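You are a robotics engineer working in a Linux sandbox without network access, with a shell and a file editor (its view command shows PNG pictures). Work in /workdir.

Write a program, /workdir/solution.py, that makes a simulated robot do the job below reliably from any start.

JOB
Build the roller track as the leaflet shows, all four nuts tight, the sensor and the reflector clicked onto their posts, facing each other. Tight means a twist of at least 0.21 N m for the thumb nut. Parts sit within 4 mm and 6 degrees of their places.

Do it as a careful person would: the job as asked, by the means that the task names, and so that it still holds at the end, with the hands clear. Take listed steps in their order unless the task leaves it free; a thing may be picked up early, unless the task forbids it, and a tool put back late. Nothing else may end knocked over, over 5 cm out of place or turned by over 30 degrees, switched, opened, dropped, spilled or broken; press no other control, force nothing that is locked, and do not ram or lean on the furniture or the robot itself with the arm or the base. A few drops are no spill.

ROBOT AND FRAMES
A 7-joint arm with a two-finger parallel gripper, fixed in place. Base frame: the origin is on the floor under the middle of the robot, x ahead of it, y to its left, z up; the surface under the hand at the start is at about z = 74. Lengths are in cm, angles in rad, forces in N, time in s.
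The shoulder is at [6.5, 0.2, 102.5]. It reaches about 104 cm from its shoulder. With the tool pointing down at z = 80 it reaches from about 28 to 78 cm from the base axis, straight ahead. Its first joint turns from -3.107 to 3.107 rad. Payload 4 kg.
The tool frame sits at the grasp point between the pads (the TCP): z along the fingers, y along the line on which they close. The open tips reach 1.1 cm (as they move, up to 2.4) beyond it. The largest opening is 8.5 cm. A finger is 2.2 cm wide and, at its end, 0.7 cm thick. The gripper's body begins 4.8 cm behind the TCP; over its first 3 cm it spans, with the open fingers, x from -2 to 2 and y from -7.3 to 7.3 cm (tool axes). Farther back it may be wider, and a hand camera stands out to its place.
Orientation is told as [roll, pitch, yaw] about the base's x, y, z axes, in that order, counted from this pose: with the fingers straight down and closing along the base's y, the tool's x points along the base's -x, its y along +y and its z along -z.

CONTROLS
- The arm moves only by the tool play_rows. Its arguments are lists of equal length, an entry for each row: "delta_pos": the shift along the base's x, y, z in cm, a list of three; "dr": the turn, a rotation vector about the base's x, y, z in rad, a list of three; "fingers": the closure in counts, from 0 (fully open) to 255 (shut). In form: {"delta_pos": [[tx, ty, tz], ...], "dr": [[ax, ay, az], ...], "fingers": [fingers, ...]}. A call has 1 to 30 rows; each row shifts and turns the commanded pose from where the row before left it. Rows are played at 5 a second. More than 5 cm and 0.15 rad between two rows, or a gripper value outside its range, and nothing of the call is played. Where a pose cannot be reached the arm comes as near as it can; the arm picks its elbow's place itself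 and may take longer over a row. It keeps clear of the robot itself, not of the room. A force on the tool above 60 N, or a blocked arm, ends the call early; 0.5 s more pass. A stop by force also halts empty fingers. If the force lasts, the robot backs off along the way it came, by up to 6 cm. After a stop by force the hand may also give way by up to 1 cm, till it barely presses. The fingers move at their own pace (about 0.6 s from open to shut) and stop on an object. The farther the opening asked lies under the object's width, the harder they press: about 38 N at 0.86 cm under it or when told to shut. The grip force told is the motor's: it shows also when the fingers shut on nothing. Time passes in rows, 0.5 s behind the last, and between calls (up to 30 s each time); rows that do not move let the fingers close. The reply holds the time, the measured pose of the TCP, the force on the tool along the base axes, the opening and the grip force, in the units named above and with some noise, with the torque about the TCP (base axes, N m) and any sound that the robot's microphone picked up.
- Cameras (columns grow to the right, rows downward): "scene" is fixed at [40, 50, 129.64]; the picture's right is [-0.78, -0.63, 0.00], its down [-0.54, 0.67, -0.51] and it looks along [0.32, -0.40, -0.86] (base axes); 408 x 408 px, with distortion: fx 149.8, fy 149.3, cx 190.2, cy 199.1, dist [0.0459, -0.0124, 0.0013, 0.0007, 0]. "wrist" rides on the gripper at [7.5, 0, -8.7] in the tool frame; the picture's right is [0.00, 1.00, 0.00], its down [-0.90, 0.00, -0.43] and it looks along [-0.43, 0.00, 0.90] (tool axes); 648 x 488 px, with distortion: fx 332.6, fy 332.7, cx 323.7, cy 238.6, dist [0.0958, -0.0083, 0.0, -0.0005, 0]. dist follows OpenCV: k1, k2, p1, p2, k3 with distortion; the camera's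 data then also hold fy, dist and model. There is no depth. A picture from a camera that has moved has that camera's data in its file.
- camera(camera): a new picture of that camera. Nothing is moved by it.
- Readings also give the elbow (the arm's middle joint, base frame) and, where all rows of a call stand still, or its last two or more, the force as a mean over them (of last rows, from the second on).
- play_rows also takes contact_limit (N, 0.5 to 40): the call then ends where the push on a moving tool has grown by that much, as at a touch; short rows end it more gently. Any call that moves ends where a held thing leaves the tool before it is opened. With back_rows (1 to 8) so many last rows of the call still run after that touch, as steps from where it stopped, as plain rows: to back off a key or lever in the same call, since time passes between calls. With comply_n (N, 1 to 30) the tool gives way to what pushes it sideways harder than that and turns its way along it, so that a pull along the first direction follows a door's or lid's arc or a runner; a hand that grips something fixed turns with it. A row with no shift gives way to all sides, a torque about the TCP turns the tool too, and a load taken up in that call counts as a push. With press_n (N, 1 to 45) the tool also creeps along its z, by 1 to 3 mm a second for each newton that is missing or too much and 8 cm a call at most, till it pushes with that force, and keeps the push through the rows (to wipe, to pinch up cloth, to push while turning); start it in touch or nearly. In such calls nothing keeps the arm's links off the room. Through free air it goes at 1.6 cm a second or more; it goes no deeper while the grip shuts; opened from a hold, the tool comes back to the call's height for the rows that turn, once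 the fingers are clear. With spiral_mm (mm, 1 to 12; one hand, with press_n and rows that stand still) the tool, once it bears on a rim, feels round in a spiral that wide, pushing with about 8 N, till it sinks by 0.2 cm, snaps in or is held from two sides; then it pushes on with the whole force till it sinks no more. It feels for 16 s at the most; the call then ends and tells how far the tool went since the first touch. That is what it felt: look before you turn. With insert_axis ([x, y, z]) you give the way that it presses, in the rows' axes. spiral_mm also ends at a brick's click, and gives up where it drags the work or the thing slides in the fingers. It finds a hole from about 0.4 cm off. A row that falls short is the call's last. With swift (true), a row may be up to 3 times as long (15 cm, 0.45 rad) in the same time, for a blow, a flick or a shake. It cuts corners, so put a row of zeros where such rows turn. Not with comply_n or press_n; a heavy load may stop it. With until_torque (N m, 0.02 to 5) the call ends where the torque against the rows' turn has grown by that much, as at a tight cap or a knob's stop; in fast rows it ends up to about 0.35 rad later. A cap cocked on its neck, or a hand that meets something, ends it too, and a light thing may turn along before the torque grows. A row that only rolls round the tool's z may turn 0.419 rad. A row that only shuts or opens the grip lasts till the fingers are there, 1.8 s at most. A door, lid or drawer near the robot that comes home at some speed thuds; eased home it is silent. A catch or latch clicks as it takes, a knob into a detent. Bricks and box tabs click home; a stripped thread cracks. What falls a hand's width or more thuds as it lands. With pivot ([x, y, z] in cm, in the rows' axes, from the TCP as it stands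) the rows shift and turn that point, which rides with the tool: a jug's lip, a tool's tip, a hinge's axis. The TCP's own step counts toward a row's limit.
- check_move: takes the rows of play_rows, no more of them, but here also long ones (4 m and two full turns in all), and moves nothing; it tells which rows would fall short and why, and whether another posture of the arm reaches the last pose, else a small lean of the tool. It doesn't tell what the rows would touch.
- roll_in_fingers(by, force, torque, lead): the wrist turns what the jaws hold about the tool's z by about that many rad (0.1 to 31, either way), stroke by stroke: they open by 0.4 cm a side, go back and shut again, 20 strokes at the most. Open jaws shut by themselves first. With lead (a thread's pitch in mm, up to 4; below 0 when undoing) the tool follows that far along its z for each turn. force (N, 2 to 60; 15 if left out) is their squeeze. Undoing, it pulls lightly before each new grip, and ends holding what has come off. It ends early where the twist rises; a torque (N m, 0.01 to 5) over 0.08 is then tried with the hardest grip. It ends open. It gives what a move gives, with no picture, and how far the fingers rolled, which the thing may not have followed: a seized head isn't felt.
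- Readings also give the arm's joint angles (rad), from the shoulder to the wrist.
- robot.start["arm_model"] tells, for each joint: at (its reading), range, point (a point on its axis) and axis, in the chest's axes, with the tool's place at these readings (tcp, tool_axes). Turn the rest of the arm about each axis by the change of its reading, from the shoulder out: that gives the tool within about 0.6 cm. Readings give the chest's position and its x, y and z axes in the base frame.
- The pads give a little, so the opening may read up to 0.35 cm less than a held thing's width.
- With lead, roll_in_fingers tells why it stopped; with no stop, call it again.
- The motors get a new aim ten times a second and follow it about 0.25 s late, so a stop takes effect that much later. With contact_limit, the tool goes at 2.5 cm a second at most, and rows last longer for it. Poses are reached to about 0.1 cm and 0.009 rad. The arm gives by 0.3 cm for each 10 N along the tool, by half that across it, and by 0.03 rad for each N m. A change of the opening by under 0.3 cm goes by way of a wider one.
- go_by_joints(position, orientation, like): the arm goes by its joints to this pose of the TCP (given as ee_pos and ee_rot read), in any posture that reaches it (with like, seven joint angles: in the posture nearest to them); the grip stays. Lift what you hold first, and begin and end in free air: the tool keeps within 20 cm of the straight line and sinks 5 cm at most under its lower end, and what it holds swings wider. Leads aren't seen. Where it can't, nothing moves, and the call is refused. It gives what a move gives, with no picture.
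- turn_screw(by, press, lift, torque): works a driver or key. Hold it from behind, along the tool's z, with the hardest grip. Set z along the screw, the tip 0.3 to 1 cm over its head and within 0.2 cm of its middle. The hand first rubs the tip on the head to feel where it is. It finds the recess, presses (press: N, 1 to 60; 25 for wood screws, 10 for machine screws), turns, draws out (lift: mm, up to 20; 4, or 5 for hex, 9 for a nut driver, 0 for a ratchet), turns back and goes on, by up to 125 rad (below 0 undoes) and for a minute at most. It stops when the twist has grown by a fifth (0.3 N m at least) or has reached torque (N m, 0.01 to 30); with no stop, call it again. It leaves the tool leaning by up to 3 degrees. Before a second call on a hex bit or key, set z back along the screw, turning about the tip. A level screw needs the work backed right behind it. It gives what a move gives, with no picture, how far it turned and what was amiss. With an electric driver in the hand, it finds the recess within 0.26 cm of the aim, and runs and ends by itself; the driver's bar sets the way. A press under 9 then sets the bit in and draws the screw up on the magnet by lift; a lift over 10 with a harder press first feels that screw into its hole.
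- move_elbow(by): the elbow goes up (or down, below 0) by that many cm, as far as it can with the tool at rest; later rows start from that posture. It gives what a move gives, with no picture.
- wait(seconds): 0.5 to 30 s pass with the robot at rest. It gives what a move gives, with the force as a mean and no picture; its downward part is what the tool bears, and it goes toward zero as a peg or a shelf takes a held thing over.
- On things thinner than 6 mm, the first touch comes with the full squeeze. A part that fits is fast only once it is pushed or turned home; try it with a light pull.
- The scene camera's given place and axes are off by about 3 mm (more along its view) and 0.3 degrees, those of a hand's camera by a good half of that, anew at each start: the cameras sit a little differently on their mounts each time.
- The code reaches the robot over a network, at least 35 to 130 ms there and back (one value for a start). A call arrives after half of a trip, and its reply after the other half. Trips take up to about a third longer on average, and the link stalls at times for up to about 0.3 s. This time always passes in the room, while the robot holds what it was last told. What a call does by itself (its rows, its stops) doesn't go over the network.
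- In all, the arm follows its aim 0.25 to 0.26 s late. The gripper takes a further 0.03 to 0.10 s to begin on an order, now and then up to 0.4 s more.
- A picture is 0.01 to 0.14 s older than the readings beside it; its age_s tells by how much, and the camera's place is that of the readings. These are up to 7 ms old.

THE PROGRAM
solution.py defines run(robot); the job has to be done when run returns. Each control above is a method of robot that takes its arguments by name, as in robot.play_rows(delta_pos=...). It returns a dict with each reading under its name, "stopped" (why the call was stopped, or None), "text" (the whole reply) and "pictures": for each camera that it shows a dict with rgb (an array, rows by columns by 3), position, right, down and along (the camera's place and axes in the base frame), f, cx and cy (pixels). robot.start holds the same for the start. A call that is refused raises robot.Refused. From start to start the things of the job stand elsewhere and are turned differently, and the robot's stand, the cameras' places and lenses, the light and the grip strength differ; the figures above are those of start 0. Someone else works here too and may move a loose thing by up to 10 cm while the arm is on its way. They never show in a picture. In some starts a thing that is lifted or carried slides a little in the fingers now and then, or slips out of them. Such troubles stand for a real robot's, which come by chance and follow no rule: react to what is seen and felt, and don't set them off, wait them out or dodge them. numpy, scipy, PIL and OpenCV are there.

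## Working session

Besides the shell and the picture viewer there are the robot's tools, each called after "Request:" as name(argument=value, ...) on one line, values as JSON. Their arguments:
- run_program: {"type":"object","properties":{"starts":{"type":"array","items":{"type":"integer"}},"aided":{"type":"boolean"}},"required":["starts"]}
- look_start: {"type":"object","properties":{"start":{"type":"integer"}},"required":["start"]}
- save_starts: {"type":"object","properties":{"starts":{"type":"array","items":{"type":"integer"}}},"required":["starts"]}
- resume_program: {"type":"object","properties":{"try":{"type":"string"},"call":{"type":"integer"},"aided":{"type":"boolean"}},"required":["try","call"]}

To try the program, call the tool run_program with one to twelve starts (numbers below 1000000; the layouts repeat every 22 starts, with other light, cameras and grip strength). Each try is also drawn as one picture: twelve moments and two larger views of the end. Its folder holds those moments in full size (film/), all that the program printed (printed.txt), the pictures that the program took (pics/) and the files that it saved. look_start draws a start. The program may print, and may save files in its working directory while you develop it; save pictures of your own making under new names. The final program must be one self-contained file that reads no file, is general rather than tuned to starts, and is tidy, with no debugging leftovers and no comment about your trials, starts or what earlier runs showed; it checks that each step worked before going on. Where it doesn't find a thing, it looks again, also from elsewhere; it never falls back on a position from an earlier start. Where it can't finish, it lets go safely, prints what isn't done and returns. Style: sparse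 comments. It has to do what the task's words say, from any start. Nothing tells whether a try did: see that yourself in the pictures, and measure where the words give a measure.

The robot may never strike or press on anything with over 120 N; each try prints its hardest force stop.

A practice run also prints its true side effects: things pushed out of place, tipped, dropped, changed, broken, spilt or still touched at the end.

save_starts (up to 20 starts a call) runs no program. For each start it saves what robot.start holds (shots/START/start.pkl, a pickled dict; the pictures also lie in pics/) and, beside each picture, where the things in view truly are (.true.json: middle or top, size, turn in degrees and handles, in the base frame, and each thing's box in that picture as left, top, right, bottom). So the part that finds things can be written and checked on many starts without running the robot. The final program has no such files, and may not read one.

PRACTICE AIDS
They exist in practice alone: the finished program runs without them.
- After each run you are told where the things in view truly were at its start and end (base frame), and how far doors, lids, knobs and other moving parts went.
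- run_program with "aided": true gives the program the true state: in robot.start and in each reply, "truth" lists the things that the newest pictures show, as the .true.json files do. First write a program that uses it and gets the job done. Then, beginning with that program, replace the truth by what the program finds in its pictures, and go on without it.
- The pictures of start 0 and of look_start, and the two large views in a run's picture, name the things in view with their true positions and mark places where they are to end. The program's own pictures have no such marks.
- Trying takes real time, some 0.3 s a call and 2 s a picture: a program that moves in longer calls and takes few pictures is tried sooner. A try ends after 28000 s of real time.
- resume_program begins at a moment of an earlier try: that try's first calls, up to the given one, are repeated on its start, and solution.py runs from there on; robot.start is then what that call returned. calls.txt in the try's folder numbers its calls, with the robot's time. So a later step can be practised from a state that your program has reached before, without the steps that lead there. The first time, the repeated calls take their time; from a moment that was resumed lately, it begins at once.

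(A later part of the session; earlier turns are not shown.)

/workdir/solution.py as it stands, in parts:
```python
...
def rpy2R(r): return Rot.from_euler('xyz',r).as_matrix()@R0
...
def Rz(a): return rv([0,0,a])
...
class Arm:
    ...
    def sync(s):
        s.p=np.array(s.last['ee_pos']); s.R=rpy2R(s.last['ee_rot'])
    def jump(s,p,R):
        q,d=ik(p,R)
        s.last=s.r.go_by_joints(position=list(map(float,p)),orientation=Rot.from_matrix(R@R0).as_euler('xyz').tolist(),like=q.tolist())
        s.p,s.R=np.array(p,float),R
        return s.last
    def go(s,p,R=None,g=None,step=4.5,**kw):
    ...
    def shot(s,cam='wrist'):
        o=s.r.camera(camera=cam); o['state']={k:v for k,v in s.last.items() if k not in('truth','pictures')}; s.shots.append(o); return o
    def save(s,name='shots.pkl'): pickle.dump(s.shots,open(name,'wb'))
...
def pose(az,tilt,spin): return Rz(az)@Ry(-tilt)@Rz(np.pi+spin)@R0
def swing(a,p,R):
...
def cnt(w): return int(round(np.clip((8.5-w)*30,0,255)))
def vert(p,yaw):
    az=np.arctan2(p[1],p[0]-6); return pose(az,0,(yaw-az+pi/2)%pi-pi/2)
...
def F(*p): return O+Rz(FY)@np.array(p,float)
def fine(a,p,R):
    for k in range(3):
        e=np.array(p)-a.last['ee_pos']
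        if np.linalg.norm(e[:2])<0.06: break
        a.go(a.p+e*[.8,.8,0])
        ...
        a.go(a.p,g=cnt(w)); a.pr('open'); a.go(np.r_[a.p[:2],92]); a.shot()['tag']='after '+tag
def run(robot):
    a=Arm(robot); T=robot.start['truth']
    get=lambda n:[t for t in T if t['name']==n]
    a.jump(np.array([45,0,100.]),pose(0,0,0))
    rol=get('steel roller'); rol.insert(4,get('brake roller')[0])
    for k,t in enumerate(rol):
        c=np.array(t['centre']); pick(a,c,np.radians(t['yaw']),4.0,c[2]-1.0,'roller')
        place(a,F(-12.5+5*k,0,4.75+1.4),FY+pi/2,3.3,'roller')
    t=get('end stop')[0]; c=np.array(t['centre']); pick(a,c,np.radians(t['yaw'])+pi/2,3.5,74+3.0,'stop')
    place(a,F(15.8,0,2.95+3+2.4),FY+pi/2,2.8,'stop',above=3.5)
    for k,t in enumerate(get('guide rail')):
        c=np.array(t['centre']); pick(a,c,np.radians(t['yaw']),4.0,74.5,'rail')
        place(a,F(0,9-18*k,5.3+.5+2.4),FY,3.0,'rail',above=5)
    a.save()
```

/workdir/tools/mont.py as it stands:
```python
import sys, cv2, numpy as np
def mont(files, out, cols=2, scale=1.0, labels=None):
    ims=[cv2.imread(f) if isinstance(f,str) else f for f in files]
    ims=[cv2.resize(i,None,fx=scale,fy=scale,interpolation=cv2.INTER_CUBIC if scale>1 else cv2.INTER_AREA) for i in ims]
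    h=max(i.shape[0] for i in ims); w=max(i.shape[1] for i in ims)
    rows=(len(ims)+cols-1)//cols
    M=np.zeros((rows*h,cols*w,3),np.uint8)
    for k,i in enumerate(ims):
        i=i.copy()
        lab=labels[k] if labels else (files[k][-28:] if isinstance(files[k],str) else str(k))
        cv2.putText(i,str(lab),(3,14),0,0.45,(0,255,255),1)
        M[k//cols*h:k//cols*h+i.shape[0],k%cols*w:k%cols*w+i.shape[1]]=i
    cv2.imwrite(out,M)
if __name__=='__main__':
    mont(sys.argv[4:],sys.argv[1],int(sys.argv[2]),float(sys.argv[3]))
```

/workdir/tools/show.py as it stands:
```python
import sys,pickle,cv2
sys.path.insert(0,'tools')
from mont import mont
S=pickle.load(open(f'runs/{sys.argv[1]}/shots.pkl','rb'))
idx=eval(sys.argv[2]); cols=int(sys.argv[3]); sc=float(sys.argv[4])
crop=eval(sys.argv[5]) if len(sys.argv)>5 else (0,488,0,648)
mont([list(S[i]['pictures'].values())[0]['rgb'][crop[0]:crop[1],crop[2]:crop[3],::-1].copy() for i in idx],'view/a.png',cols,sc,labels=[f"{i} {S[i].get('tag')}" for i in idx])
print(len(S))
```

View /workdir/view/a.png

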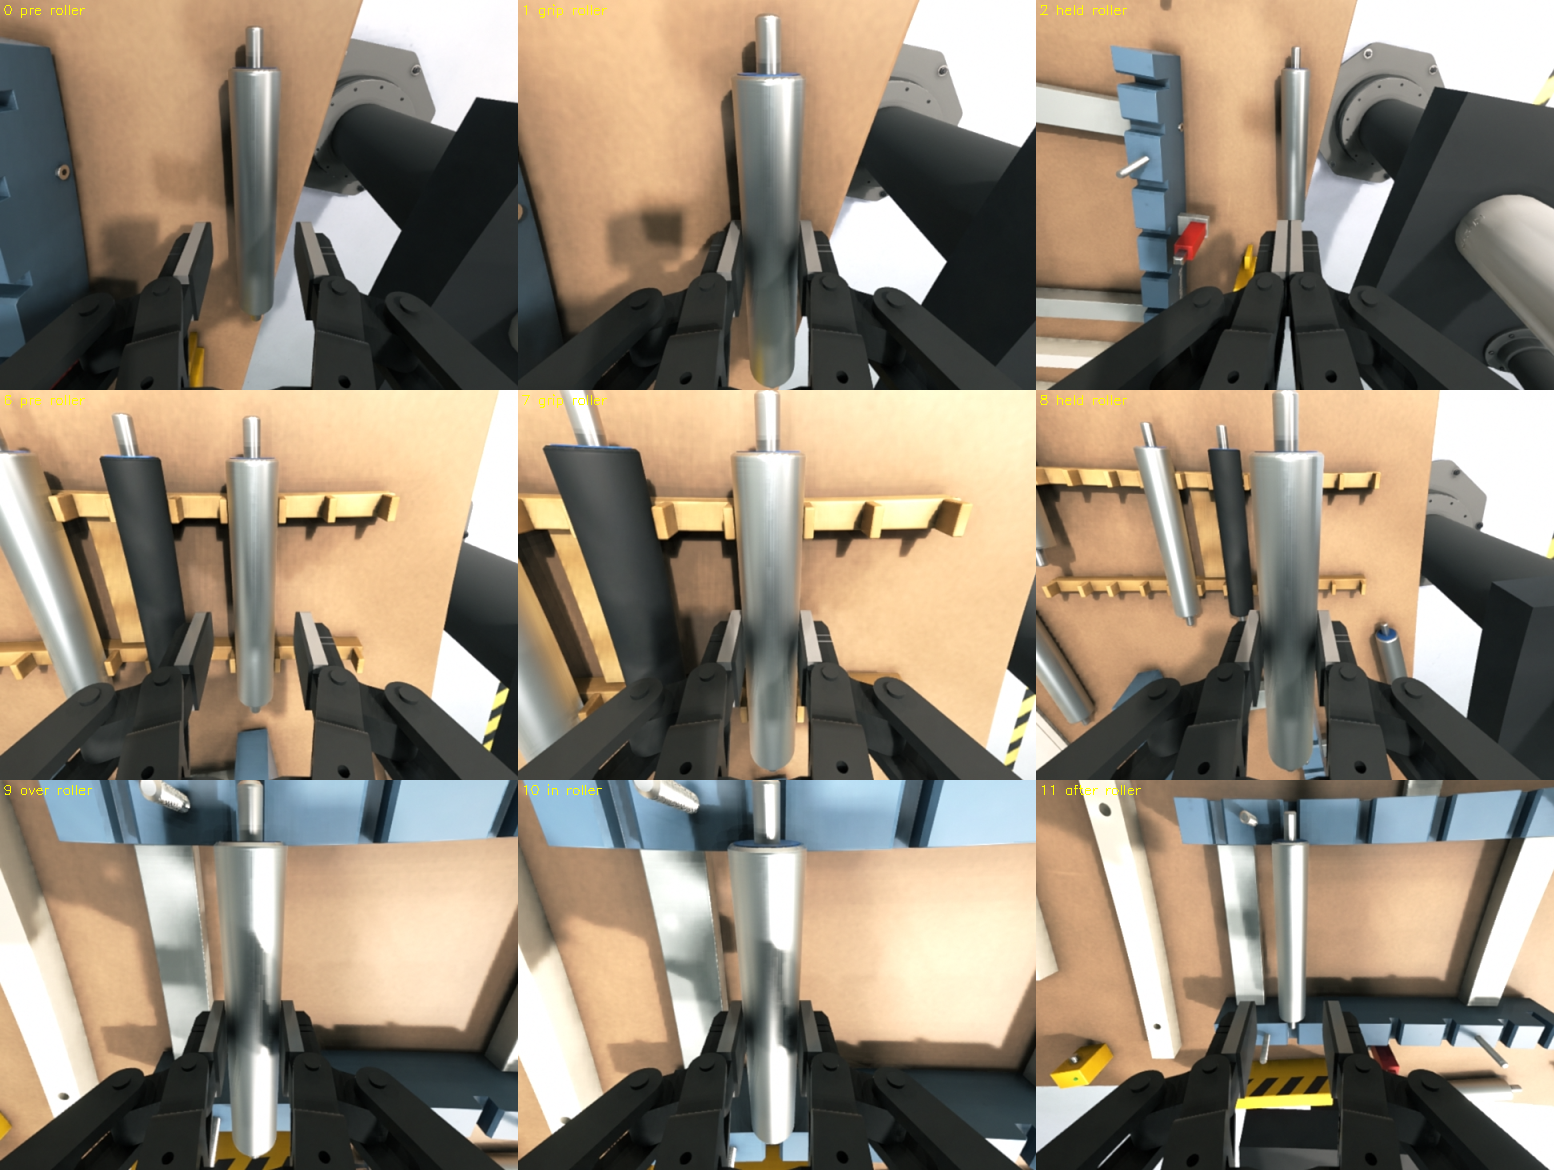

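```bash
cd /workdir && cp solution.py tools/probe_mech1.py && python3 - <<'E'
s=open('solution.py').read()
s=s[:s.index('def run(robot):')]
s+='''
def err(a,p): return np.array(a.last['ee_pos'])-p
def rerr(a,R): return Rot.from_matrix(rpy2R(a.last['ee_rot'])@R.T).as_rotvec()
def dither(a,amp,n,rot=0):
    k=np.arange(n+1); A=amp*(1-k/n)*(-1.)**k; d=np.diff(np.r_[0,A])
    v=np.array([1,1,.7]); 
    a.last=a.r.play_rows(delta_pos=[(x*v).tolist() for x in d],dr=[[x*rot]*3 for x in d],fingers=[a.g]*len(d))
def circle(a,amp,n):
    k=np.arange(n+1); A=amp*(1-k/n); P=np.c_[A*np.cos(k*pi/2),A*np.sin(k*pi/2),A*np.cos(k*pi/2+.7)*.6]; d=np.diff(np.vstack([[0,0,0],P]),axis=0)
    a.last=a.r.play_rows(delta_pos=d.tolist(),dr=[[0,0,0]]*len(d),fingers=[a.g]*len(d))
def run(robot):
    a=Arm(robot); a.jump(np.array([45,0,100.]),pose(0,0,0)); rng=np.random.default_rng(0)
    f=lambda e:'('+' '.join('%d'%round(x*100) for x in e)+')'
    for mode in('int1','int.6','dith','circ'):
      rng=np.random.default_rng(0)
      for k in range(5):
        p=np.array([rng.uniform(42,72),rng.uniform(-12,12),99.]); R=vert(p,rng.uniform(-3,3)); swing(a,p+[0,0,8],R); a.go(p)
        L=[f(err(a,p))]
        if mode=='dith': dither(a,.5,16); L.append('D'+f(err(a,p)))
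        if mode=='circ': circle(a,.5,20); L.append('C'+f(err(a,p)))
        for i in range(4):
            a.go(a.p-err(a,p)*(.6 if mode=='int.6' else 1)); L.append(f(err(a,p)))
        a.go(a.p-[0,0,2],step=.4,contact_limit=8); L.append('down'+f(err(a,p-[0,0,2])))
        print(mode,*L,f(rerr(a,R)*10))
'''
open('solution.py','w').write(s)
E
```

```text
(no output)
```

Request:
run_program(starts=[0,22], aided=true)

```text
start 0: the program ran to its end; ended at 228 s after 166 calls; force stops 0; side effects: none; picture: runs/009_start0/film.png
truly, at the start (base frame, cm): track frame middle [51.1, 6.2, 78.4], turned -87.0 degrees; steel roller middle [30.8, -4.7, 75.2], turned -78.0 degrees; steel roller middle [40.9, -24.6, 76.4], turned -97.0 degrees; steel roller middle [51.9, -25.9, 76.4], turned -97.0 degrees; steel roller middle [62.0, -34.2, 76.3], turned 85.0 degrees; brake roller middle [46.4, -25.2, 76.4], turned -97.0 degrees; steel roller middle [70.2, -12.4, 75.2], turned -91.0 degrees; guide rail middle [49.5, 29.4, 75.1], turned 0.0 degrees; guide rail middle [59.2, 39.0, 75.1], turned -5.0 degrees; end stop middle [32.3, 17.2, 76.7], turned 6.0 degrees; thumb nut middle [56.8, 46.7, 74.9], turned 158.0 degrees; thumb nut middle [45.1, 54.0, 74.9], turned -35.0 degrees; thumb nut middle [64.9, 45.4, 74.9], turned -116.0 degrees; thumb nut middle [73.9, 31.2, 74.9], turned 51.0 degrees; light sensor middle [34.3, 38.0, 76.1], turned -78.0 degrees; reflector middle [37.5, 47.5, 76.1], turned 155.0 degrees
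truly, at the end (base frame, cm): track frame middle [51.1, 6.2, 78.4], turned -87.0 degrees; steel roller middle [30.8, -4.7, 75.2], turned -78.0 degrees; steel roller middle [40.9, -24.6, 76.4], turned -97.0 degrees; steel roller middle [51.9, -25.9, 76.4], turned -97.0 degrees; steel roller middle [62.0, -34.2, 76.3], turned 85.0 degrees; brake roller middle [46.4, -25.2, 76.4], turned -97.0 degrees; steel roller middle [70.2, -12.4, 75.2], turned -91.0 degrees; guide rail middle [49.5, 29.4, 75.1], turned 0.0 degrees; guide rail middle [59.2, 39.0, 75.1], turned -5.0 degrees; end stop middle [32.3, 17.2, 76.7], turned 6.0 degrees; thumb nut middle [56.8, 46.7, 74.9], turned 158.0 degrees; thumb nut middle [45.1, 54.0, 74.9], turned -35.0 degrees; thumb nut middle [64.9, 45.4, 74.9], turned -116.0 degrees; thumb nut middle [73.9, 31.2, 74.9], turned 51.0 degrees; light sensor middle [34.3, 38.0, 76.1], turned -78.0 degrees; reflector middle [37.5, 47.5, 76.1], turned 155.0 degrees
int1 (-21 32 -16) (3 -12 4) (5 -11 3) (4 4 -8) (-5 -2 17) down(-1 -18 12) (0 0 0)
int1 (-27 16 -5) (8 -3 -3) (0 -11 -8) (8 -2 4) (8 -3 4) down(16 1 11) (1 6 0)
int1 (11 -21 25) (-8 -2 -15) (3 6 -8) (-4 6 4) (-4 5 1) down(-3 1 -11) (2 -1 -2)
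int1 (8 22 -6) (4 -15 0) (-6 4 6) (-3 -8 4) (0 -6 -8) down(0 5 -12) (-3 2 -2)
int1 (-11 4 -20) (3 0 10) (3 -1 9) (3 4 1) (3 4 1) down(-7 -5 -6) (0 0 1)
int.6 (-5 -6 -4) (2 4 -12) (0 3 1) (0 3 1) (9 -6 0) down(-4 -6 -5) (-2 -1 1)
int.6 (15 -9 -11) (4 4 0) (4 3 -2) (4 3 -2) (-3 -5 -2) down(-9 4 7) (-1 -2 3)
int.6 (-13 2 -11) (-7 -5 3) (5 0 0) (4 0 -1) (10 -9 2) down(24 -1 5) (-1 2 -1)
int.6 (6 6 39) (11 -5 -11) (4 -11 -7) (-2 -1 -5) (-2 -3 -4) down(1 -2 -6) (-2 -2 0)
int.6 (32 4 18) (2 -3 0) (4 -2 0) (-5 -8 -5) (-11 3 0) down(-10 -15 -6) (0 0 -2)
dith (12 -31 -17) D(11 3 -6) (-1 -4 7) (-1 -1 1) (-8 12 -4) (-2 -11 -1) down(-5 -28 -2) (1 -2 2)
dith (11 9 -48) D(8 -3 0) (0 6 0) (1 5 0) (7 -6 -2) (-3 5 12) down(-7 -1 1) (0 0 -2)
dith (23 -12 3) D(13 5 -4) (0 6 -3) (-1 -10 9) (6 -2 -1) (-8 -2 0) down(-2 -9 -5) (0 0 -3)
dith (23 -5 -1) D(16 -1 -3) (2 1 -3) (2 1 -1) (2 1 -1) (-8 -5 -2) down(-11 -3 -4) (1 -5 1)
dith (22 8 12) D(15 -2 -15) (-1 0 -4) (1 2 7) (0 2 7) (8 12 -7) down(2 2 -2) (5 -1 0)
circ (25 14 -37) C(11 0 -19) (8 1 -5) (-5 4 -2) (3 -5 -2) (2 10 5) down(-11 10 13) (4 -4 0)
circ (-9 -24 -16) C(8 1 -14) (10 2 7) (3 9 8) (-7 2 -4) (0 -5 -3) down(10 4 -2) (-2 -3 1)
circ (-4 9 8) C(20 11 -17) (-3 12 3) (-5 -4 -5) (1 -11 7) (3 6 9) down(-4 -2 -3) (-1 -5 0)
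circ (18 -1 -15) C(13 12 -1) (2 5 -3) (3 -10 -3) (3 7 1) (-13 9 -5) down(-8 8 -1) (3 -9 1)
circ (-11 40 -15) C(5 23 -4) (2 -12 -5) (5 -3 1) (6 -3 -2) (0 -1 3) down(-1 16 2) (5 -3 -2)

start 22: the program ran to its end; ended at 226 s after 166 calls; force stops 0; side effects: none; picture: runs/009_start22/film.png
truly, at the start (base frame, cm): track frame middle [51.1, 6.2, 78.4], turned -87.0 degrees; steel roller middle [30.8, -4.7, 75.2], turned -78.0 degrees; steel roller middle [40.9, -24.6, 76.4], turned -97.0 degrees; steel roller middle [51.9, -25.9, 76.4], turned -97.0 degrees; steel roller middle [62.0, -34.2, 76.3], turned 85.0 degrees; brake roller middle [46.4, -25.2, 76.4], turned -97.0 degrees; steel roller middle [70.2, -12.4, 75.2], turned -91.0 degrees; guide rail middle [49.5, 29.4, 75.1], turned 0.0 degrees; guide rail middle [59.2, 39.0, 75.1], turned -5.0 degrees; end stop middle [32.3, 17.2, 76.7], turned 6.0 degrees; thumb nut middle [56.8, 46.7, 74.9], turned 158.0 degrees; thumb nut middle [45.1, 54.0, 74.9], turned -35.0 degrees; thumb nut middle [64.9, 45.4, 74.9], turned -116.0 degrees; thumb nut middle [73.9, 31.2, 74.9], turned 51.0 degrees; light sensor middle [34.3, 38.0, 76.1], turned -78.0 degrees; reflector middle [37.5, 47.5, 76.1], turned 155.0 degrees
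truly, at the end (base frame, cm): track frame middle [51.1, 6.2, 78.4], turned -87.0 degrees; steel roller middle [30.8, -4.7, 75.2], turned -78.0 degrees; steel roller middle [40.9, -24.6, 76.4], turned -97.0 degrees; steel roller middle [51.9, -25.9, 76.4], turned -97.0 degrees; steel roller middle [62.0, -34.2, 76.3], turned 85.0 degrees; brake roller middle [46.4, -25.2, 76.4], turned -97.0 degrees; steel roller middle [70.2, -12.4, 75.2], turned -91.0 degrees; guide rail middle [49.5, 29.4, 75.1], turned 0.0 degrees; guide rail middle [59.2, 39.0, 75.1], turned -5.0 degrees; end stop middle [32.3, 17.2, 76.7], turned 6.0 degrees; thumb nut middle [56.8, 46.7, 74.9], turned 158.0 degrees; thumb nut middle [45.1, 54.0, 74.9], turned -35.0 degrees; thumb nut middle [64.9, 45.4, 74.9], turned -116.0 degrees; thumb nut middle [73.9, 31.2, 74.9], turned 51.0 degrees; light sensor middle [34.3, 38.0, 76.1], turned -78.0 degrees; reflector middle [37.5, 47.5, 76.1], turned 155.0 degrees
int1 (0 -2 -2) (1 -3 0) (1 -3 1) (-7 7 1) (-1 -2 3) down(5 1 4) (2 1 -2)
int1 (-3 -6 -4) (5 -1 -3) (-1 7 10) (-10 -2 -4) (-2 5 -3) down(0 -6 -1) (0 0 2)
int1 (1 -1 10) (0 0 -9) (0 1 3) (0 1 4) (-3 2 -8) down(-1 1 -9) (-1 2 -2)
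int1 (-4 -9 23) (2 -5 -26) (1 10 7) (0 -5 -1) (-5 3 -1) down(0 11 -3) (2 -2 0)
int1 (-8 -7 -2) (8 1 3) (5 1 -6) (-1 -6 6) (-8 5 2) down(-1 8 -10) (0 2 1)
int.6 (3 -1 -4) (3 -1 -2) (3 -1 -2) (-11 2 -2) (2 0 -1) down(-6 5 5) (-1 2 0)
int.6 (-4 10 -4) (7 0 -3) (-3 -5 -5) (0 -5 8) (-8 5 -4) down(0 -3 -9) (3 1 -2)
int.6 (4 2 -7) (4 2 -3) (-5 -6 -2) (5 2 1) (4 1 -1) down(-8 7 -3) (2 -1 -2)
int.6 (13 -4 -5) (4 -2 4) (-2 5 -14) (-1 5 3) (-2 5 1) down(-5 3 3) (-2 2 -2)
int.6 (4 0 -4) (6 1 -3) (6 1 -3) (-3 -7 -2) (-3 -6 -3) down(3 0 -3) (-2 -2 0)
dith (8 6 -12) D(5 -1 -16) (6 0 9) (5 1 -6) (-9 0 5) (5 0 -7) down(4 4 -6) (2 1 4)
dith (8 2 -14) D(14 4 -13) (3 -6 -1) (-6 2 -2) (-1 4 6) (5 -6 -5) down(5 -5 -2) (3 0 -2)
dith (16 3 -10) D(17 0 -11) (2 3 0) (2 2 -3) (-6 -3 -2) (6 5 9) down(5 2 0) (3 -1 0)
dith (31 13 -12) D(22 7 -13) (-1 3 1) (-1 2 -4) (6 -8 5) (-4 3 -1) down(-8 -1 0) (-2 -2 -2)
dith (16 3 -16) D(21 9 -7) (1 -2 -10) (-1 -4 2) (-5 6 3) (1 -2 2) down(6 -3 2) (0 2 0)
circ (16 12 -8) C(16 7 -11) (5 -1 1) (-2 9 2) (-2 -8 -7) (4 2 2) down(5 5 1) (2 1 3)
circ (23 10 -15) C(22 15 -15) (-1 -1 -5) (-1 -2 6) (-5 7 -3) (0 -2 -4) down(4 -4 8) (-1 -2 0)
circ (16 20 -9) C(18 17 -9) (3 4 4) (3 -10 -10) (1 8 6) (-7 0 2) down(-5 3 -7) (-3 0 0)
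circ (19 12 0) C(25 14 -9) (-2 7 0) (4 -2 4) (-10 1 6) (4 -5 -13) down(5 6 -7) (4 -2 3)
circ (32 26 -18) C(22 21 -11) (4 -1 5) (-1 -5 0) (2 1 -4) (2 1 -3) down(-3 4 0) (0 0 1)
```

```bash
cd /workdir && python3 - <<'E'
s=open('tools/probe_mech1.py').read()
s=s[:s.index('def fine(')]
s+='''
def settle(a,p,R,tol=.06):
    for k in range(6):
        a.sync(); e=np.array(p)-a.p
        if k and np.linalg.norm(e[:2])<tol and abs(e[2])<.2: break
        a.go(p,R)
    a.sync()
def rel(a,d,**kw):
    a.sync(); return a.go(a.p+d,**kw)
def say(a,t,p=None):
    o=a.last; print(t,'p',np.round(np.array(o['ee_pos'])-(0 if p is None else p),2),'F',o['force'],'M',o['moment'],'w',o['grip_width'],o['finger_force'],(o['stopped'] or '')[:60],{k:v for k,v in o.items() if k not in a.r.start and k not in('truth',"joints allow a turn about the tool's z of")})
def pick(a,c,yaw,w,zt,tag,off=0,flip=0):
    R=vert(c,yaw)@Rz(flip*pi); p=np.r_[c[:2],zt+2.4]+R[:,0]*off
    a.g=cnt(w); swing(a,np.r_[p[:2],92],R); a.go(p+[0,0,4]); a.shot()['tag']='pre '+tag
    settle(a,p,R); a.go(a.p,g=255); say(a,'grip',p); a.shot()['tag']='grip '+tag
    a.go(np.r_[a.p[:2],92]); a.shot()['tag']='held '+tag
    return R.T@(c-np.array(S[0]))if 0 else R
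def run(robot):
    a=Arm(robot); T=robot.start['truth']
    get=lambda n:[t for t in T if t['name']==n]
    a.jump(np.array([45,0,100.]),pose(0,0,0))
    for k,t in enumerate(get('guide rail')):
        c=np.array(t['centre']); pick(a,c,np.radians(t['yaw']),4.0,74.6,'rail',off=2.5)
        p=F(0,9-18*k,5.3+.6+2.4); R=vert(p,FY); p=p+R[:,0]*2.5
        swing(a,np.r_[p[:2],92],R); settle(a,p+[0,0,4],R); a.shot()['tag']='over rail'
        rel(a,[0,0,-4.4],contact_limit=8,step=.4); say(a,'rail down',p); a.shot()['tag']='in rail'
        if a.last['ee_pos'][2]-p[2]>.5:
            a.last=robot.play_rows(delta_pos=[[0,0,0]]*10,dr=[[0,0,0]]*10,fingers=[255]*10,press_n=10,spiral_mm=4); say(a,'spiral',p); print(a.last['text'])
        a.sync(); a.go(a.p,g=cnt(3.2)); a.go(np.r_[a.p[:2],92]); a.shot()['tag']='after rail'
    for k,t in enumerate(sorted(get('thumb nut'),key=lambda t:np.hypot(t['centre'][0]-6,t['centre'][1]))[:2]):
        c=np.array(t['centre']); pick(a,c,np.arctan2(c[1],c[0]-6),4.5,74.5,'nut')
        p=F(10-20*k,-9,7.5+.5+2.4); R=vert(p,0)
        swing(a,np.r_[p[:2],92],R); settle(a,p+[0,0,1.8],R); a.shot()['tag']='over nut'
        rel(a,[0,0,-2],contact_limit=5,step=.3); say(a,'nut down',p); a.shot()['tag']='on nut'
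        for i in range(4):
            a.last=robot.roll_in_fingers(by=15,force=15,torque=.3,lead=1); say(a,'roll',p); print(a.last['text'][:700] if k==0 else ''); a.shot()['tag']='rolled'
            if a.last['stopped']: break
        a.sync(); a.g=cnt(4); a.go(np.r_[a.p[:2],92]); a.shot()['tag']='after nut'
    for t,y in((get('reflector')[0],-12.4),(get('light sensor')[0],12.4)):
        c=np.array(t['centre']); pick(a,c,np.radians(t['yaw']),4.5,76,t['name'])
        p=F(2,y,6.7+2+2.4); R=vert(p,FY)
        swing(a,np.r_[p[:2],92],R); settle(a,p+[0,0,1.5],R); a.shot()['tag']='over'
        rel(a,[0,0,-2],contact_limit=5,step=.3); say(a,'down',p); a.shot()['tag']='on'
        rel(a,[0,0,-2],contact_limit=15,step=.2); say(a,'press',p); print(a.last['text']); a.shot()['tag']='pressed'
        rel(a,[0,0,.5],contact_limit=8,step=.1); say(a,'pull',p)
        a.sync(); a.go(a.p,g=cnt(3.4)); a.go(np.r_[a.p[:2],92]); a.shot()['tag']='after'
    a.save()
'''
open('solution.py','w').write(s)
E
```

```text
(no output)
```

Request:
run_program(starts=[0], aided=true)

```text
start 0: the program ran to its end; ended at 382 s after 160 calls; force stops 0; side effects: none; picture: runs/010_start0/film.png
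truly, at the start (base frame, cm): track frame middle [51.1, 6.2, 78.4], turned -87.0 degrees; steel roller middle [30.8, -4.7, 75.2], turned -78.0 degrees; steel roller middle [40.9, -24.6, 76.4], turned -97.0 degrees; steel roller middle [51.9, -25.9, 76.4], turned -97.0 degrees; steel roller middle [62.0, -34.2, 76.3], turned 85.0 degrees; brake roller middle [46.4, -25.2, 76.4], turned -97.0 degrees; steel roller middle [70.2, -12.4, 75.2], turned -91.0 degrees; guide rail middle [49.5, 29.4, 75.1], turned 0.0 degrees; guide rail middle [59.2, 39.0, 75.1], turned -5.0 degrees; end stop middle [32.3, 17.2, 76.7], turned 6.0 degrees; thumb nut middle [56.8, 46.7, 74.9], turned 158.0 degrees; thumb nut middle [45.1, 54.0, 74.9], turned -35.0 degrees; thumb nut middle [64.9, 45.4, 74.9], turned -116.0 degrees; thumb nut middle [73.9, 31.2, 74.9], turned 51.0 degrees; light sensor middle [34.3, 38.0, 76.1], turned -78.0 degrees; reflector middle [37.5, 47.5, 76.1], turned 155.0 degrees
truly, at the end (base frame, cm): track frame middle [51.0, 6.2, 78.4], turned -87.0 degrees; steel roller middle [30.8, -4.7, 75.2], turned -78.0 degrees; steel roller middle [40.9, -24.6, 76.4], turned -97.0 degrees; steel roller middle [51.9, -25.9, 76.4], turned -97.0 degrees; steel roller middle [62.0, -34.2, 76.3], turned 85.0 degrees; brake roller middle [46.4, -25.2, 76.4], turned -97.0 degrees; steel roller middle [70.2, -12.4, 75.2], turned -90.0 degrees; guide rail middle [60.0, 8.1, 80.5], turned 93.0 degrees; guide rail middle [41.9, 7.1, 80.5], turned 93.0 degrees; end stop middle [32.3, 17.2, 76.7], turned 6.0 degrees; thumb nut middle [41.3, 17.1, 82.5], turned -110.0 degrees; thumb nut middle [66.3, -15.1, 75.4], turned 120.0 degrees; thumb nut middle [64.9, 45.4, 74.9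], turned -116.0 degrees; thumb nut middle [73.9, 31.2, 74.9], turned 51.0 degrees; light sensor middle [63.7, 6.2, 82.9], turned -87.0 degrees; reflector middle [38.6, 5.0, 82.9], turned -87.0 degrees
's line, as far along as the tool got"}
time: 350.9
ee_pos: [38.73, 4.96, 85.81]
ee_rot: [-0.002, 0.003, -1.519]
force: [-2.2, 0.7, 0.1]
moment: [0.04, -0.09, -0.08]
grip_width: 1.79
finger_force: 37.7
joint angles: [-0.024, 0.363, -0.213, 2.149, 0.119, 0.644, 1.353]
elbow: [20.77, -1.04, 142.11]
joints allow a turn about the tool's z of: [5.934, -2.967]
chest position: [0.0, -0.0, 102.49]
chest axes: [[1.0, 0.0, 0.0], [0.0, 1.0, 0.0], [0.0, 0.0, 1.0]]
stopped in row 5: the force on the tool changed by as much as was asked; the commanded pose now lies on the row's line, as far along as the tool got
pull p [-0.03  0.02  0.71] F [-2.0, 1.2, 0.0] M [0.05, 0.0, -0.01] w 1.79 37.6 stopped in row 5: the force on the tool changed by as much a {'stopped in row 5': "the force on the tool changed by as much as was asked; the commanded pose now lies on the row's line, as far along as the tool got"}
grip p [0.03 0.04 0.1 ] F [0.0, 0.3, 0.0] M [-0.01, -0.02, 0.01] w 2.93 37.9  {'mean force': [-0.11, 0.09, 0.05]}
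down p [ 0.1  -0.02  1.62] F [0.5, 0.2, -0.6] M [0.04, -0.03, -0.01] w 2.9 38.2 stopped in row 3: the force on the tool changed by as much a {'stopped in row 3': "the force on the tool changed by as much as was asked; the commanded pose now lies on the row's line, as far along as the tool got"}
press p [ 0.19 -0.05  0.66] F [1.8, -0.4, 1.0] M [-0.07, 0.0, 0.05] w 2.9 37.5 stopped in row 10: the force on the tool changed by as much  {'heard': 'snap', 'stopped in row 10': "the force on the tool changed by as much as was asked; the commanded pose now lies on the row's line, as far along as the tool got"}
time: 378.5
ee_pos: [63.71, 6.22, 85.76]
ee_rot: [0.012, 0.002, -1.519]
force: [1.8, -0.4, 1.0]
moment: [-0.07, 0.0, 0.05]
grip_width: 2.9
finger_force: 37.5
joint angles: [-0.03, 0.819, -0.262, 1.269, 0.216, 1.068, 1.37]
elbow: [36.53, -1.29, 131.44]
joints allow a turn about the tool's z of: [5.236, -2.094]
chest position: [0.01, -0.0, 102.49]
chest axes: [[1.0, 0.0, -0.0001], [0.0, 1.0, 0.0], [0.0001, 0.0, 1.0]]
heard: snap
stopped in row 10: the force on the tool changed by as much as was asked; the commanded pose now lies on the row's line, as far along as the tool got
pull p [ 0.19 -0.05  0.67] F [2.5, -0.3, 1.7] M [-0.03, -0.01, 0.0] w 2.9 37.6 stopped in row 5: the force on the tool changed by as much a {'stopped in row 5': "the force on the tool changed by as much as was asked; the commanded pose now lies on the row's line, as far along as the tool got"}
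```

```bash
cd /workdir && grep -v -E "^(time|ee_|force|moment|grip_w|finger_|joint|elbow|chest)" runs/010_start0/printed.txt | cut -c1-330 | head -60; python3 tools/show.py 010_start0 "[2,3,4,5,14,15,16,17,21]" 3 0.8
```

```text
grip p [-0.06 -0.07 -0.14] F [-0.7, -1.2, 0.0] M [0.15, -0.44, 0.03] w 2.39 37.7  {'mean force': [0.18, 0.21, 0.6]}
rail down p [ 0.05  0.06 -0.05] F [-1.9, 0.8, 5.5] M [0.04, 0.12, 0.02] w 2.39 37.9  {}
grip p [-0.01 -0.05  0.04] F [0.6, -0.1, 0.0] M [-0.03, 0.11, 0.04] w 2.39 37.9  {'mean force': [-0.11, 0.01, 0.48]}
rail down p [-0.03 -0.07  0.14] F [-1.0, -0.3, -1.8] M [0.08, -0.02, -0.09] w 2.39 37.8 stopped in row 12: the force on the tool changed by as much  {'stopped in row 12': "the force on the tool changed by as much as was asked; the commanded pose now lies on the row's line, as far along as the tool got"}
grip p [-0.03  0.05  0.01] F [0.1, 0.5, -0.5] M [0.01, 0.01, 0.02] w 2.8 37.5  {'mean force': [0.2, -0.02, -0.08]}
nut down p [-0.03 -0.14  1.42] F [-0.9, 0.2, 1.0] M [-0.04, 0.06, 0.0] w 2.8 38.1 stopped in row 4: the force on the tool changed by as much a {'stopped in row 4': "the force on the tool changed by as much as was asked; the commanded pose now lies on the row's line, as far along as the tool got"}
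roll p [-0.02 -0.05  1.06] F [0.2, 0.1, -1.4] M [0.01, 0.02, 0.01] w 0.0 30.3 the grip shut on nothing {'mean force': [0.0, -0.1, -0.06], 'fingers rolled': 4.014, 'strokes': 2}
mean force: [0.0, -0.1, -0.06]
fingers rolled: 4.014
strokes: 2
stopped: the grip shut on nothing
grip p [-0.06  0.01  0.04] F [0.1, 0.6, -0.1] M [0.01, 0.02, 0.01] w 2.78 37.8  {'mean force': [0.16, 0.06, 0.18]}
nut down p [-0.05  0.02  1.43] F [0.0, -0.6, -0.1] M [-0.02, 0.03, -0.03] w 2.78 38.3 stopped in row 4: the force on the tool changed by as much a {'stopped in row 4': "the force on the tool changed by as much as was asked; the commanded pose now lies on the row's line, as far along as the tool got"}
roll p [-0.18  0.05  1.2 ] F [0.7, -0.2, -0.6] M [-0.01, 0.02, 0.02] w 4.17 0.1  {'mean force': [-0.04, 0.03, 0.01], 'fingers rolled': 14.992, 'strokes': 6}

roll p [-0.15  0.06  1.06] F [0.5, 0.5, -0.9] M [0.0, 0.01, -0.01] w 4.17 0.0  {'mean force': [-0.12, -0.02, -0.09], 'fingers rolled': 13.439, 'strokes': 5}

roll p [-0.13  0.01  1.  ] F [0.2, -0.1, -0.3] M [0.01, 0.02, 0.02] w 4.1 0.1 the twist at the wrist rose to the torque asked for {'mean force': [0.06, 0.2, -0.05], 'fingers rolled': 12.741, 'strokes': 7}

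grip p [0.01 0.07 0.06] F [0.5, 0.0, 2.6] M [-0.08, 0.02, -0.03] w 1.79 37.7  {'mean force': [0.08, -0.05, 1.26]}
down p [-0.03  0.03  0.71] F [0.0, -0.4, 0.6] M [0.02, -0.07, -0.02] w 1.79 37.9 stopped in row 5: the force on the tool changed by as much a {'heard': 'snap', 'stopped in row 5': "the force on the tool changed by as much as was asked; the commanded pose now lies on the row's line, as far along as the tool got"}
press p [-0.03  0.02  0.71] F [-2.2, 0.7, 0.1] M [0.04, -0.09, -0.08] w 1.79 37.7 stopped in row 5: the force on the tool changed by as much a {'stopped in row 5': "the force on the tool changed by as much as was asked; the commanded pose now lies on the row's line, as far along as the tool got"}
stopped in row 5: the force on the tool changed by as much as was asked; the commanded pose now lies on the row's line, as far along as the tool got
pull p [-0.03  0.02  0.71] F [-2.0, 1.2, 0.0] M [0.05, 0.0, -0.01] w 1.79 37.6 stopped in row 5: the force on the tool changed by as much a {'stopped in row 5': "the force on the tool changed by as much as was asked; the commanded pose now lies on the row's line, as far along as the tool got"}
grip p [0.03 0.04 0.1 ] F [0.0, 0.3, 0.0] M [-0.01, -0.02, 0.01] w 2.93 37.9  {'mean force': [-0.11, 0.09, 0.05]}
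down p [ 0.1  -0.02  1.62] F [0.5, 0.2, -0.6] M [0.04, -0.03, -0.01] w 2.9 38.2 stopped in row 3: the force on the tool changed by as much a {'stopped in row 3': "the force on the tool changed by as much as was asked; the commanded pose now lies on the row's line, as far along as the tool got"}
press p [ 0.19 -0.05  0.66] F [1.8, -0.4, 1.0] M [-0.07, 0.0, 0.05] w 2.9 37.5 stopped in row 10: the force on the tool changed by as much  {'heard': 'snap', 'stopped in row 10': "the force on the tool changed by as much as was asked; the commanded pose now lies on the row's line, as far along as the tool got"}
heard: snap
stopped in row 10: the force on the tool changed by as much as was asked; the commanded pose now lies on the row's line, as far along as the tool got
pull p [ 0.19 -0.05  0.67] F [2.5, -0.3, 1.7] M [-0.03, -0.01, 0.0] w 2.9 37.6 stopped in row 5: the force on the tool changed by as much a {'stopped in row 5': "the force on the tool changed by as much as was asked; the commanded pose now lies on the row's line, as far along as the tool got"}
42
```

View /workdir/view/a.png

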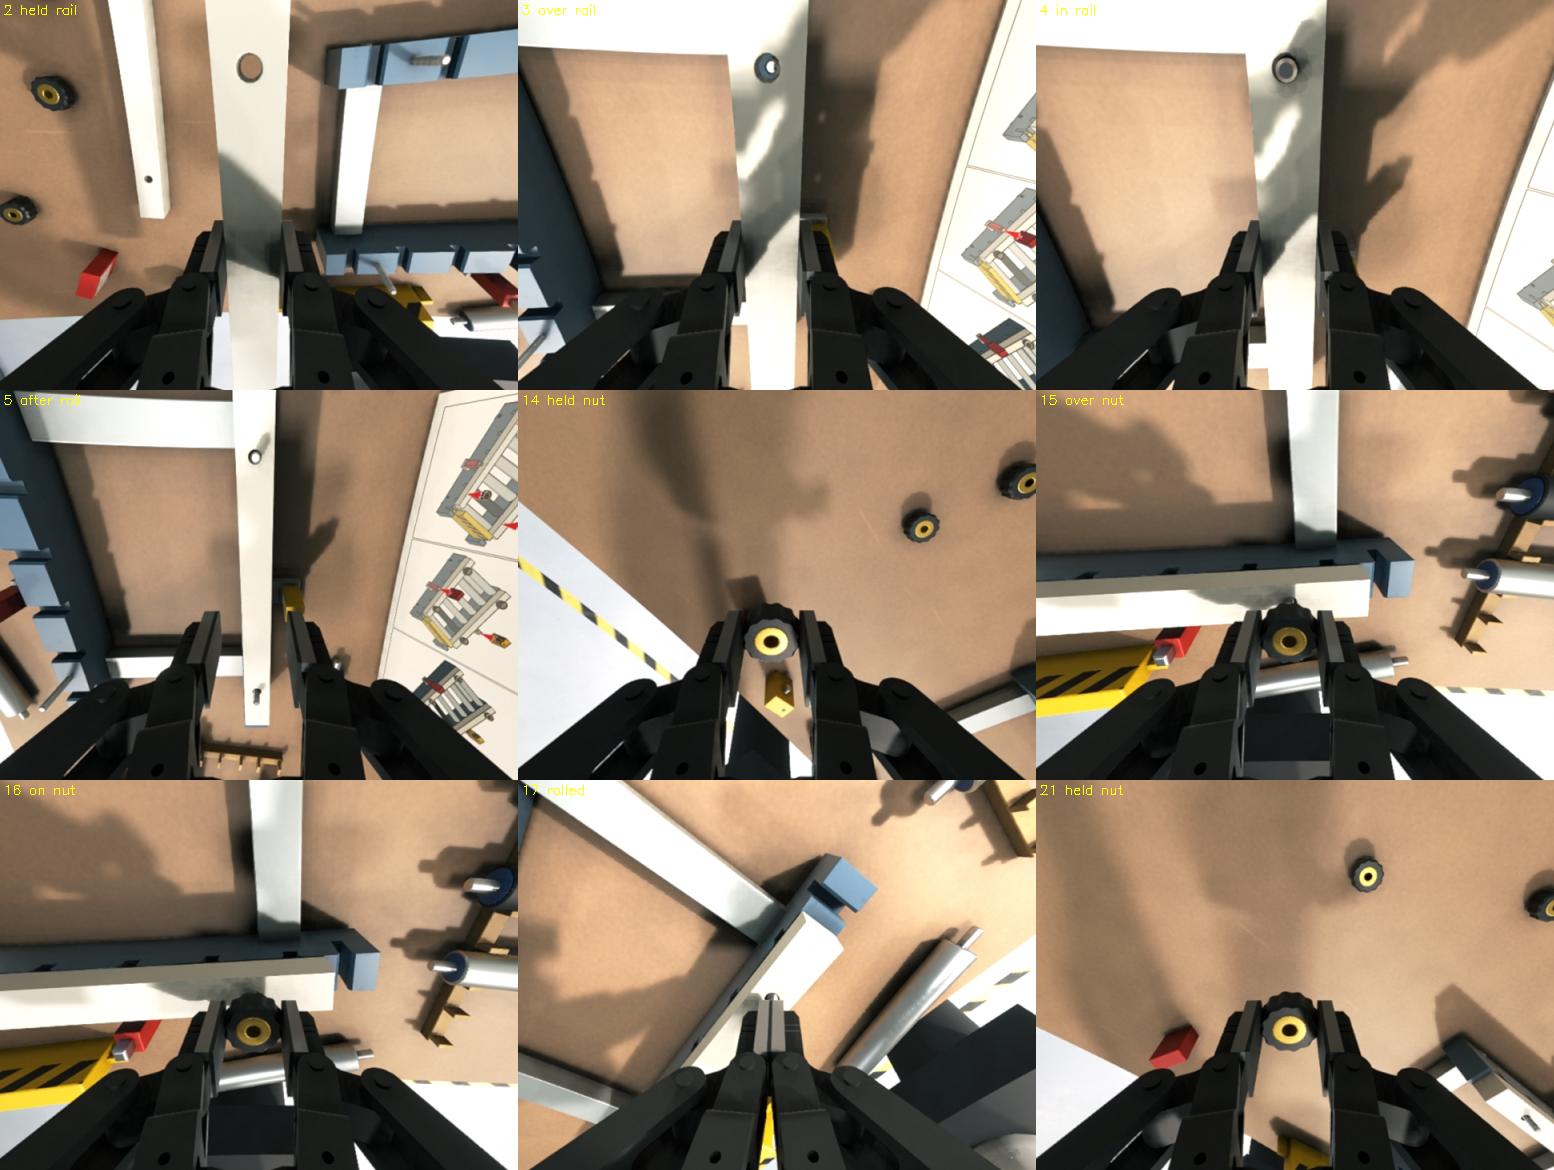

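```bash
cd /workdir && python3 tools/show.py 010_start0 "[22,23,24,25,26,27,29,30,31,32,33,34,36,37,38,39,40,41]" 6 1.3 "(210,440,220,420)"; python3 - <<'E'
import pickle,numpy as np
S=pickle.load(open('runs/010_start0/shots.pkl','rb'))
for i,s in enumerate(S):
    if i<12: continue
    print(i,s['tag'],s['state']['ee_pos'],[(t['name'][-4:],t['centre'],t['tilt'],t['yaw']) for t in s['truth'] if np.hypot(*(np.array(t['centre'])-s['state']['ee_pos'])[:2])<2])
E
```

```text
42
12 pre nut [45.33, 54.22, 81.07] [(' nut', [45.1, 54.0, 74.9], 0, -35.0)]
13 grip nut [45.07, 54.05, 76.91] [(' nut', [45.1, 54.0, 74.9], 1, -35.0)]
14 held nut [44.97, 54.05, 91.91] [(' nut', [45.0, 54.0, 89.9], 1, -35.0)]
15 over nut [42.58, -2.92, 86.23] [(' nut', [42.6, -2.9, 84.2], 1, -89.0)]
16 on nut [42.55, -3.01, 85.82] [(' nut', [42.5, -3.0, 83.8], 1, -89.0)]
17 rolled [42.56, -2.92, 85.46] []
18 after nut [42.57, -2.9, 91.96] []
19 pre nut [56.78, 46.64, 80.95] [(' nut', [56.8, 46.7, 74.9], 0, 158.0)]
20 grip nut [56.74, 46.71, 76.94] [(' nut', [56.8, 46.7, 74.9], 1, 158.0)]
21 held nut [56.63, 47.1, 92.07] [(' nut', [56.7, 47.2, 90.1], 1, 158.0)]
22 over nut [41.52, 17.13, 86.21] [(' nut', [41.5, 17.1, 84.1], 1, 114.0)]
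23 on nut [41.46, 17.12, 85.83] [(' nut', [41.5, 17.1, 83.7], 1, 114.0)]
24 rolled [41.33, 17.15, 85.6] [(' nut', [41.4, 17.1, 82.9], 0, -27.0)]
25 rolled [41.36, 17.16, 85.46] [(' nut', [41.4, 17.1, 82.7], 0, -78.0)]
26 rolled [41.38, 17.11, 85.4] [(' nut', [41.4, 17.1, 82.5], 0, -110.0)]
27 after nut [41.34, 17.34, 92.08] [(' nut', [41.4, 17.1, 82.5], 0, -110.0)]
28 pre reflector [37.62, 47.46, 82.52] [('ctor', [37.5, 47.5, 76.1], 0, 155.0)]
29 grip reflector [37.51, 47.57, 78.46] [('ctor', [37.5, 47.6, 76.1], 0, 155.0)]
30 held reflector [37.06, 47.4, 92.14] [('ctor', [37.1, 47.4, 89.8], 0, 155.0)]
31 over [38.77, 4.98, 86.56] [('ctor', [38.7, 5.0, 83.7], 0, -87.0)]
32 on [38.73, 4.97, 85.81] [('ctor', [38.7, 5.0, 82.9], 0, -87.0)]
33 pressed [38.73, 4.96, 85.81] [('ctor', [38.7, 5.0, 82.9], 0, -87.0)]
34 after [38.7, 5.03, 91.73] [('ctor', [38.7, 5.0, 82.9], 0, -87.0)]
35 pre light sensor [34.49, 37.58, 82.4] [('nsor', [34.3, 38.0, 76.1], 0, -78.0)]
36 grip light sensor [34.33, 38.04, 78.5] [('nsor', [34.3, 38.0, 76.1], 0, -79.0)]
37 held light sensor [34.53, 37.92, 92.16] [('nsor', [34.6, 37.9, 89.1], 1, -78.0)]
38 over [63.61, 6.26, 86.76] [('nsor', [63.7, 6.3, 83.9], 1, -87.0)]
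39 on [63.62, 6.25, 86.72] [('nsor', [63.7, 6.2, 83.9], 1, -87.0)]
40 pressed [63.71, 6.22, 85.76] [('nsor', [63.7, 6.2, 82.9], 0, -87.0)]
41 after [63.6, 6.17, 91.89] [('nsor', [63.7, 6.2, 82.9], 0, -87.0)]
```

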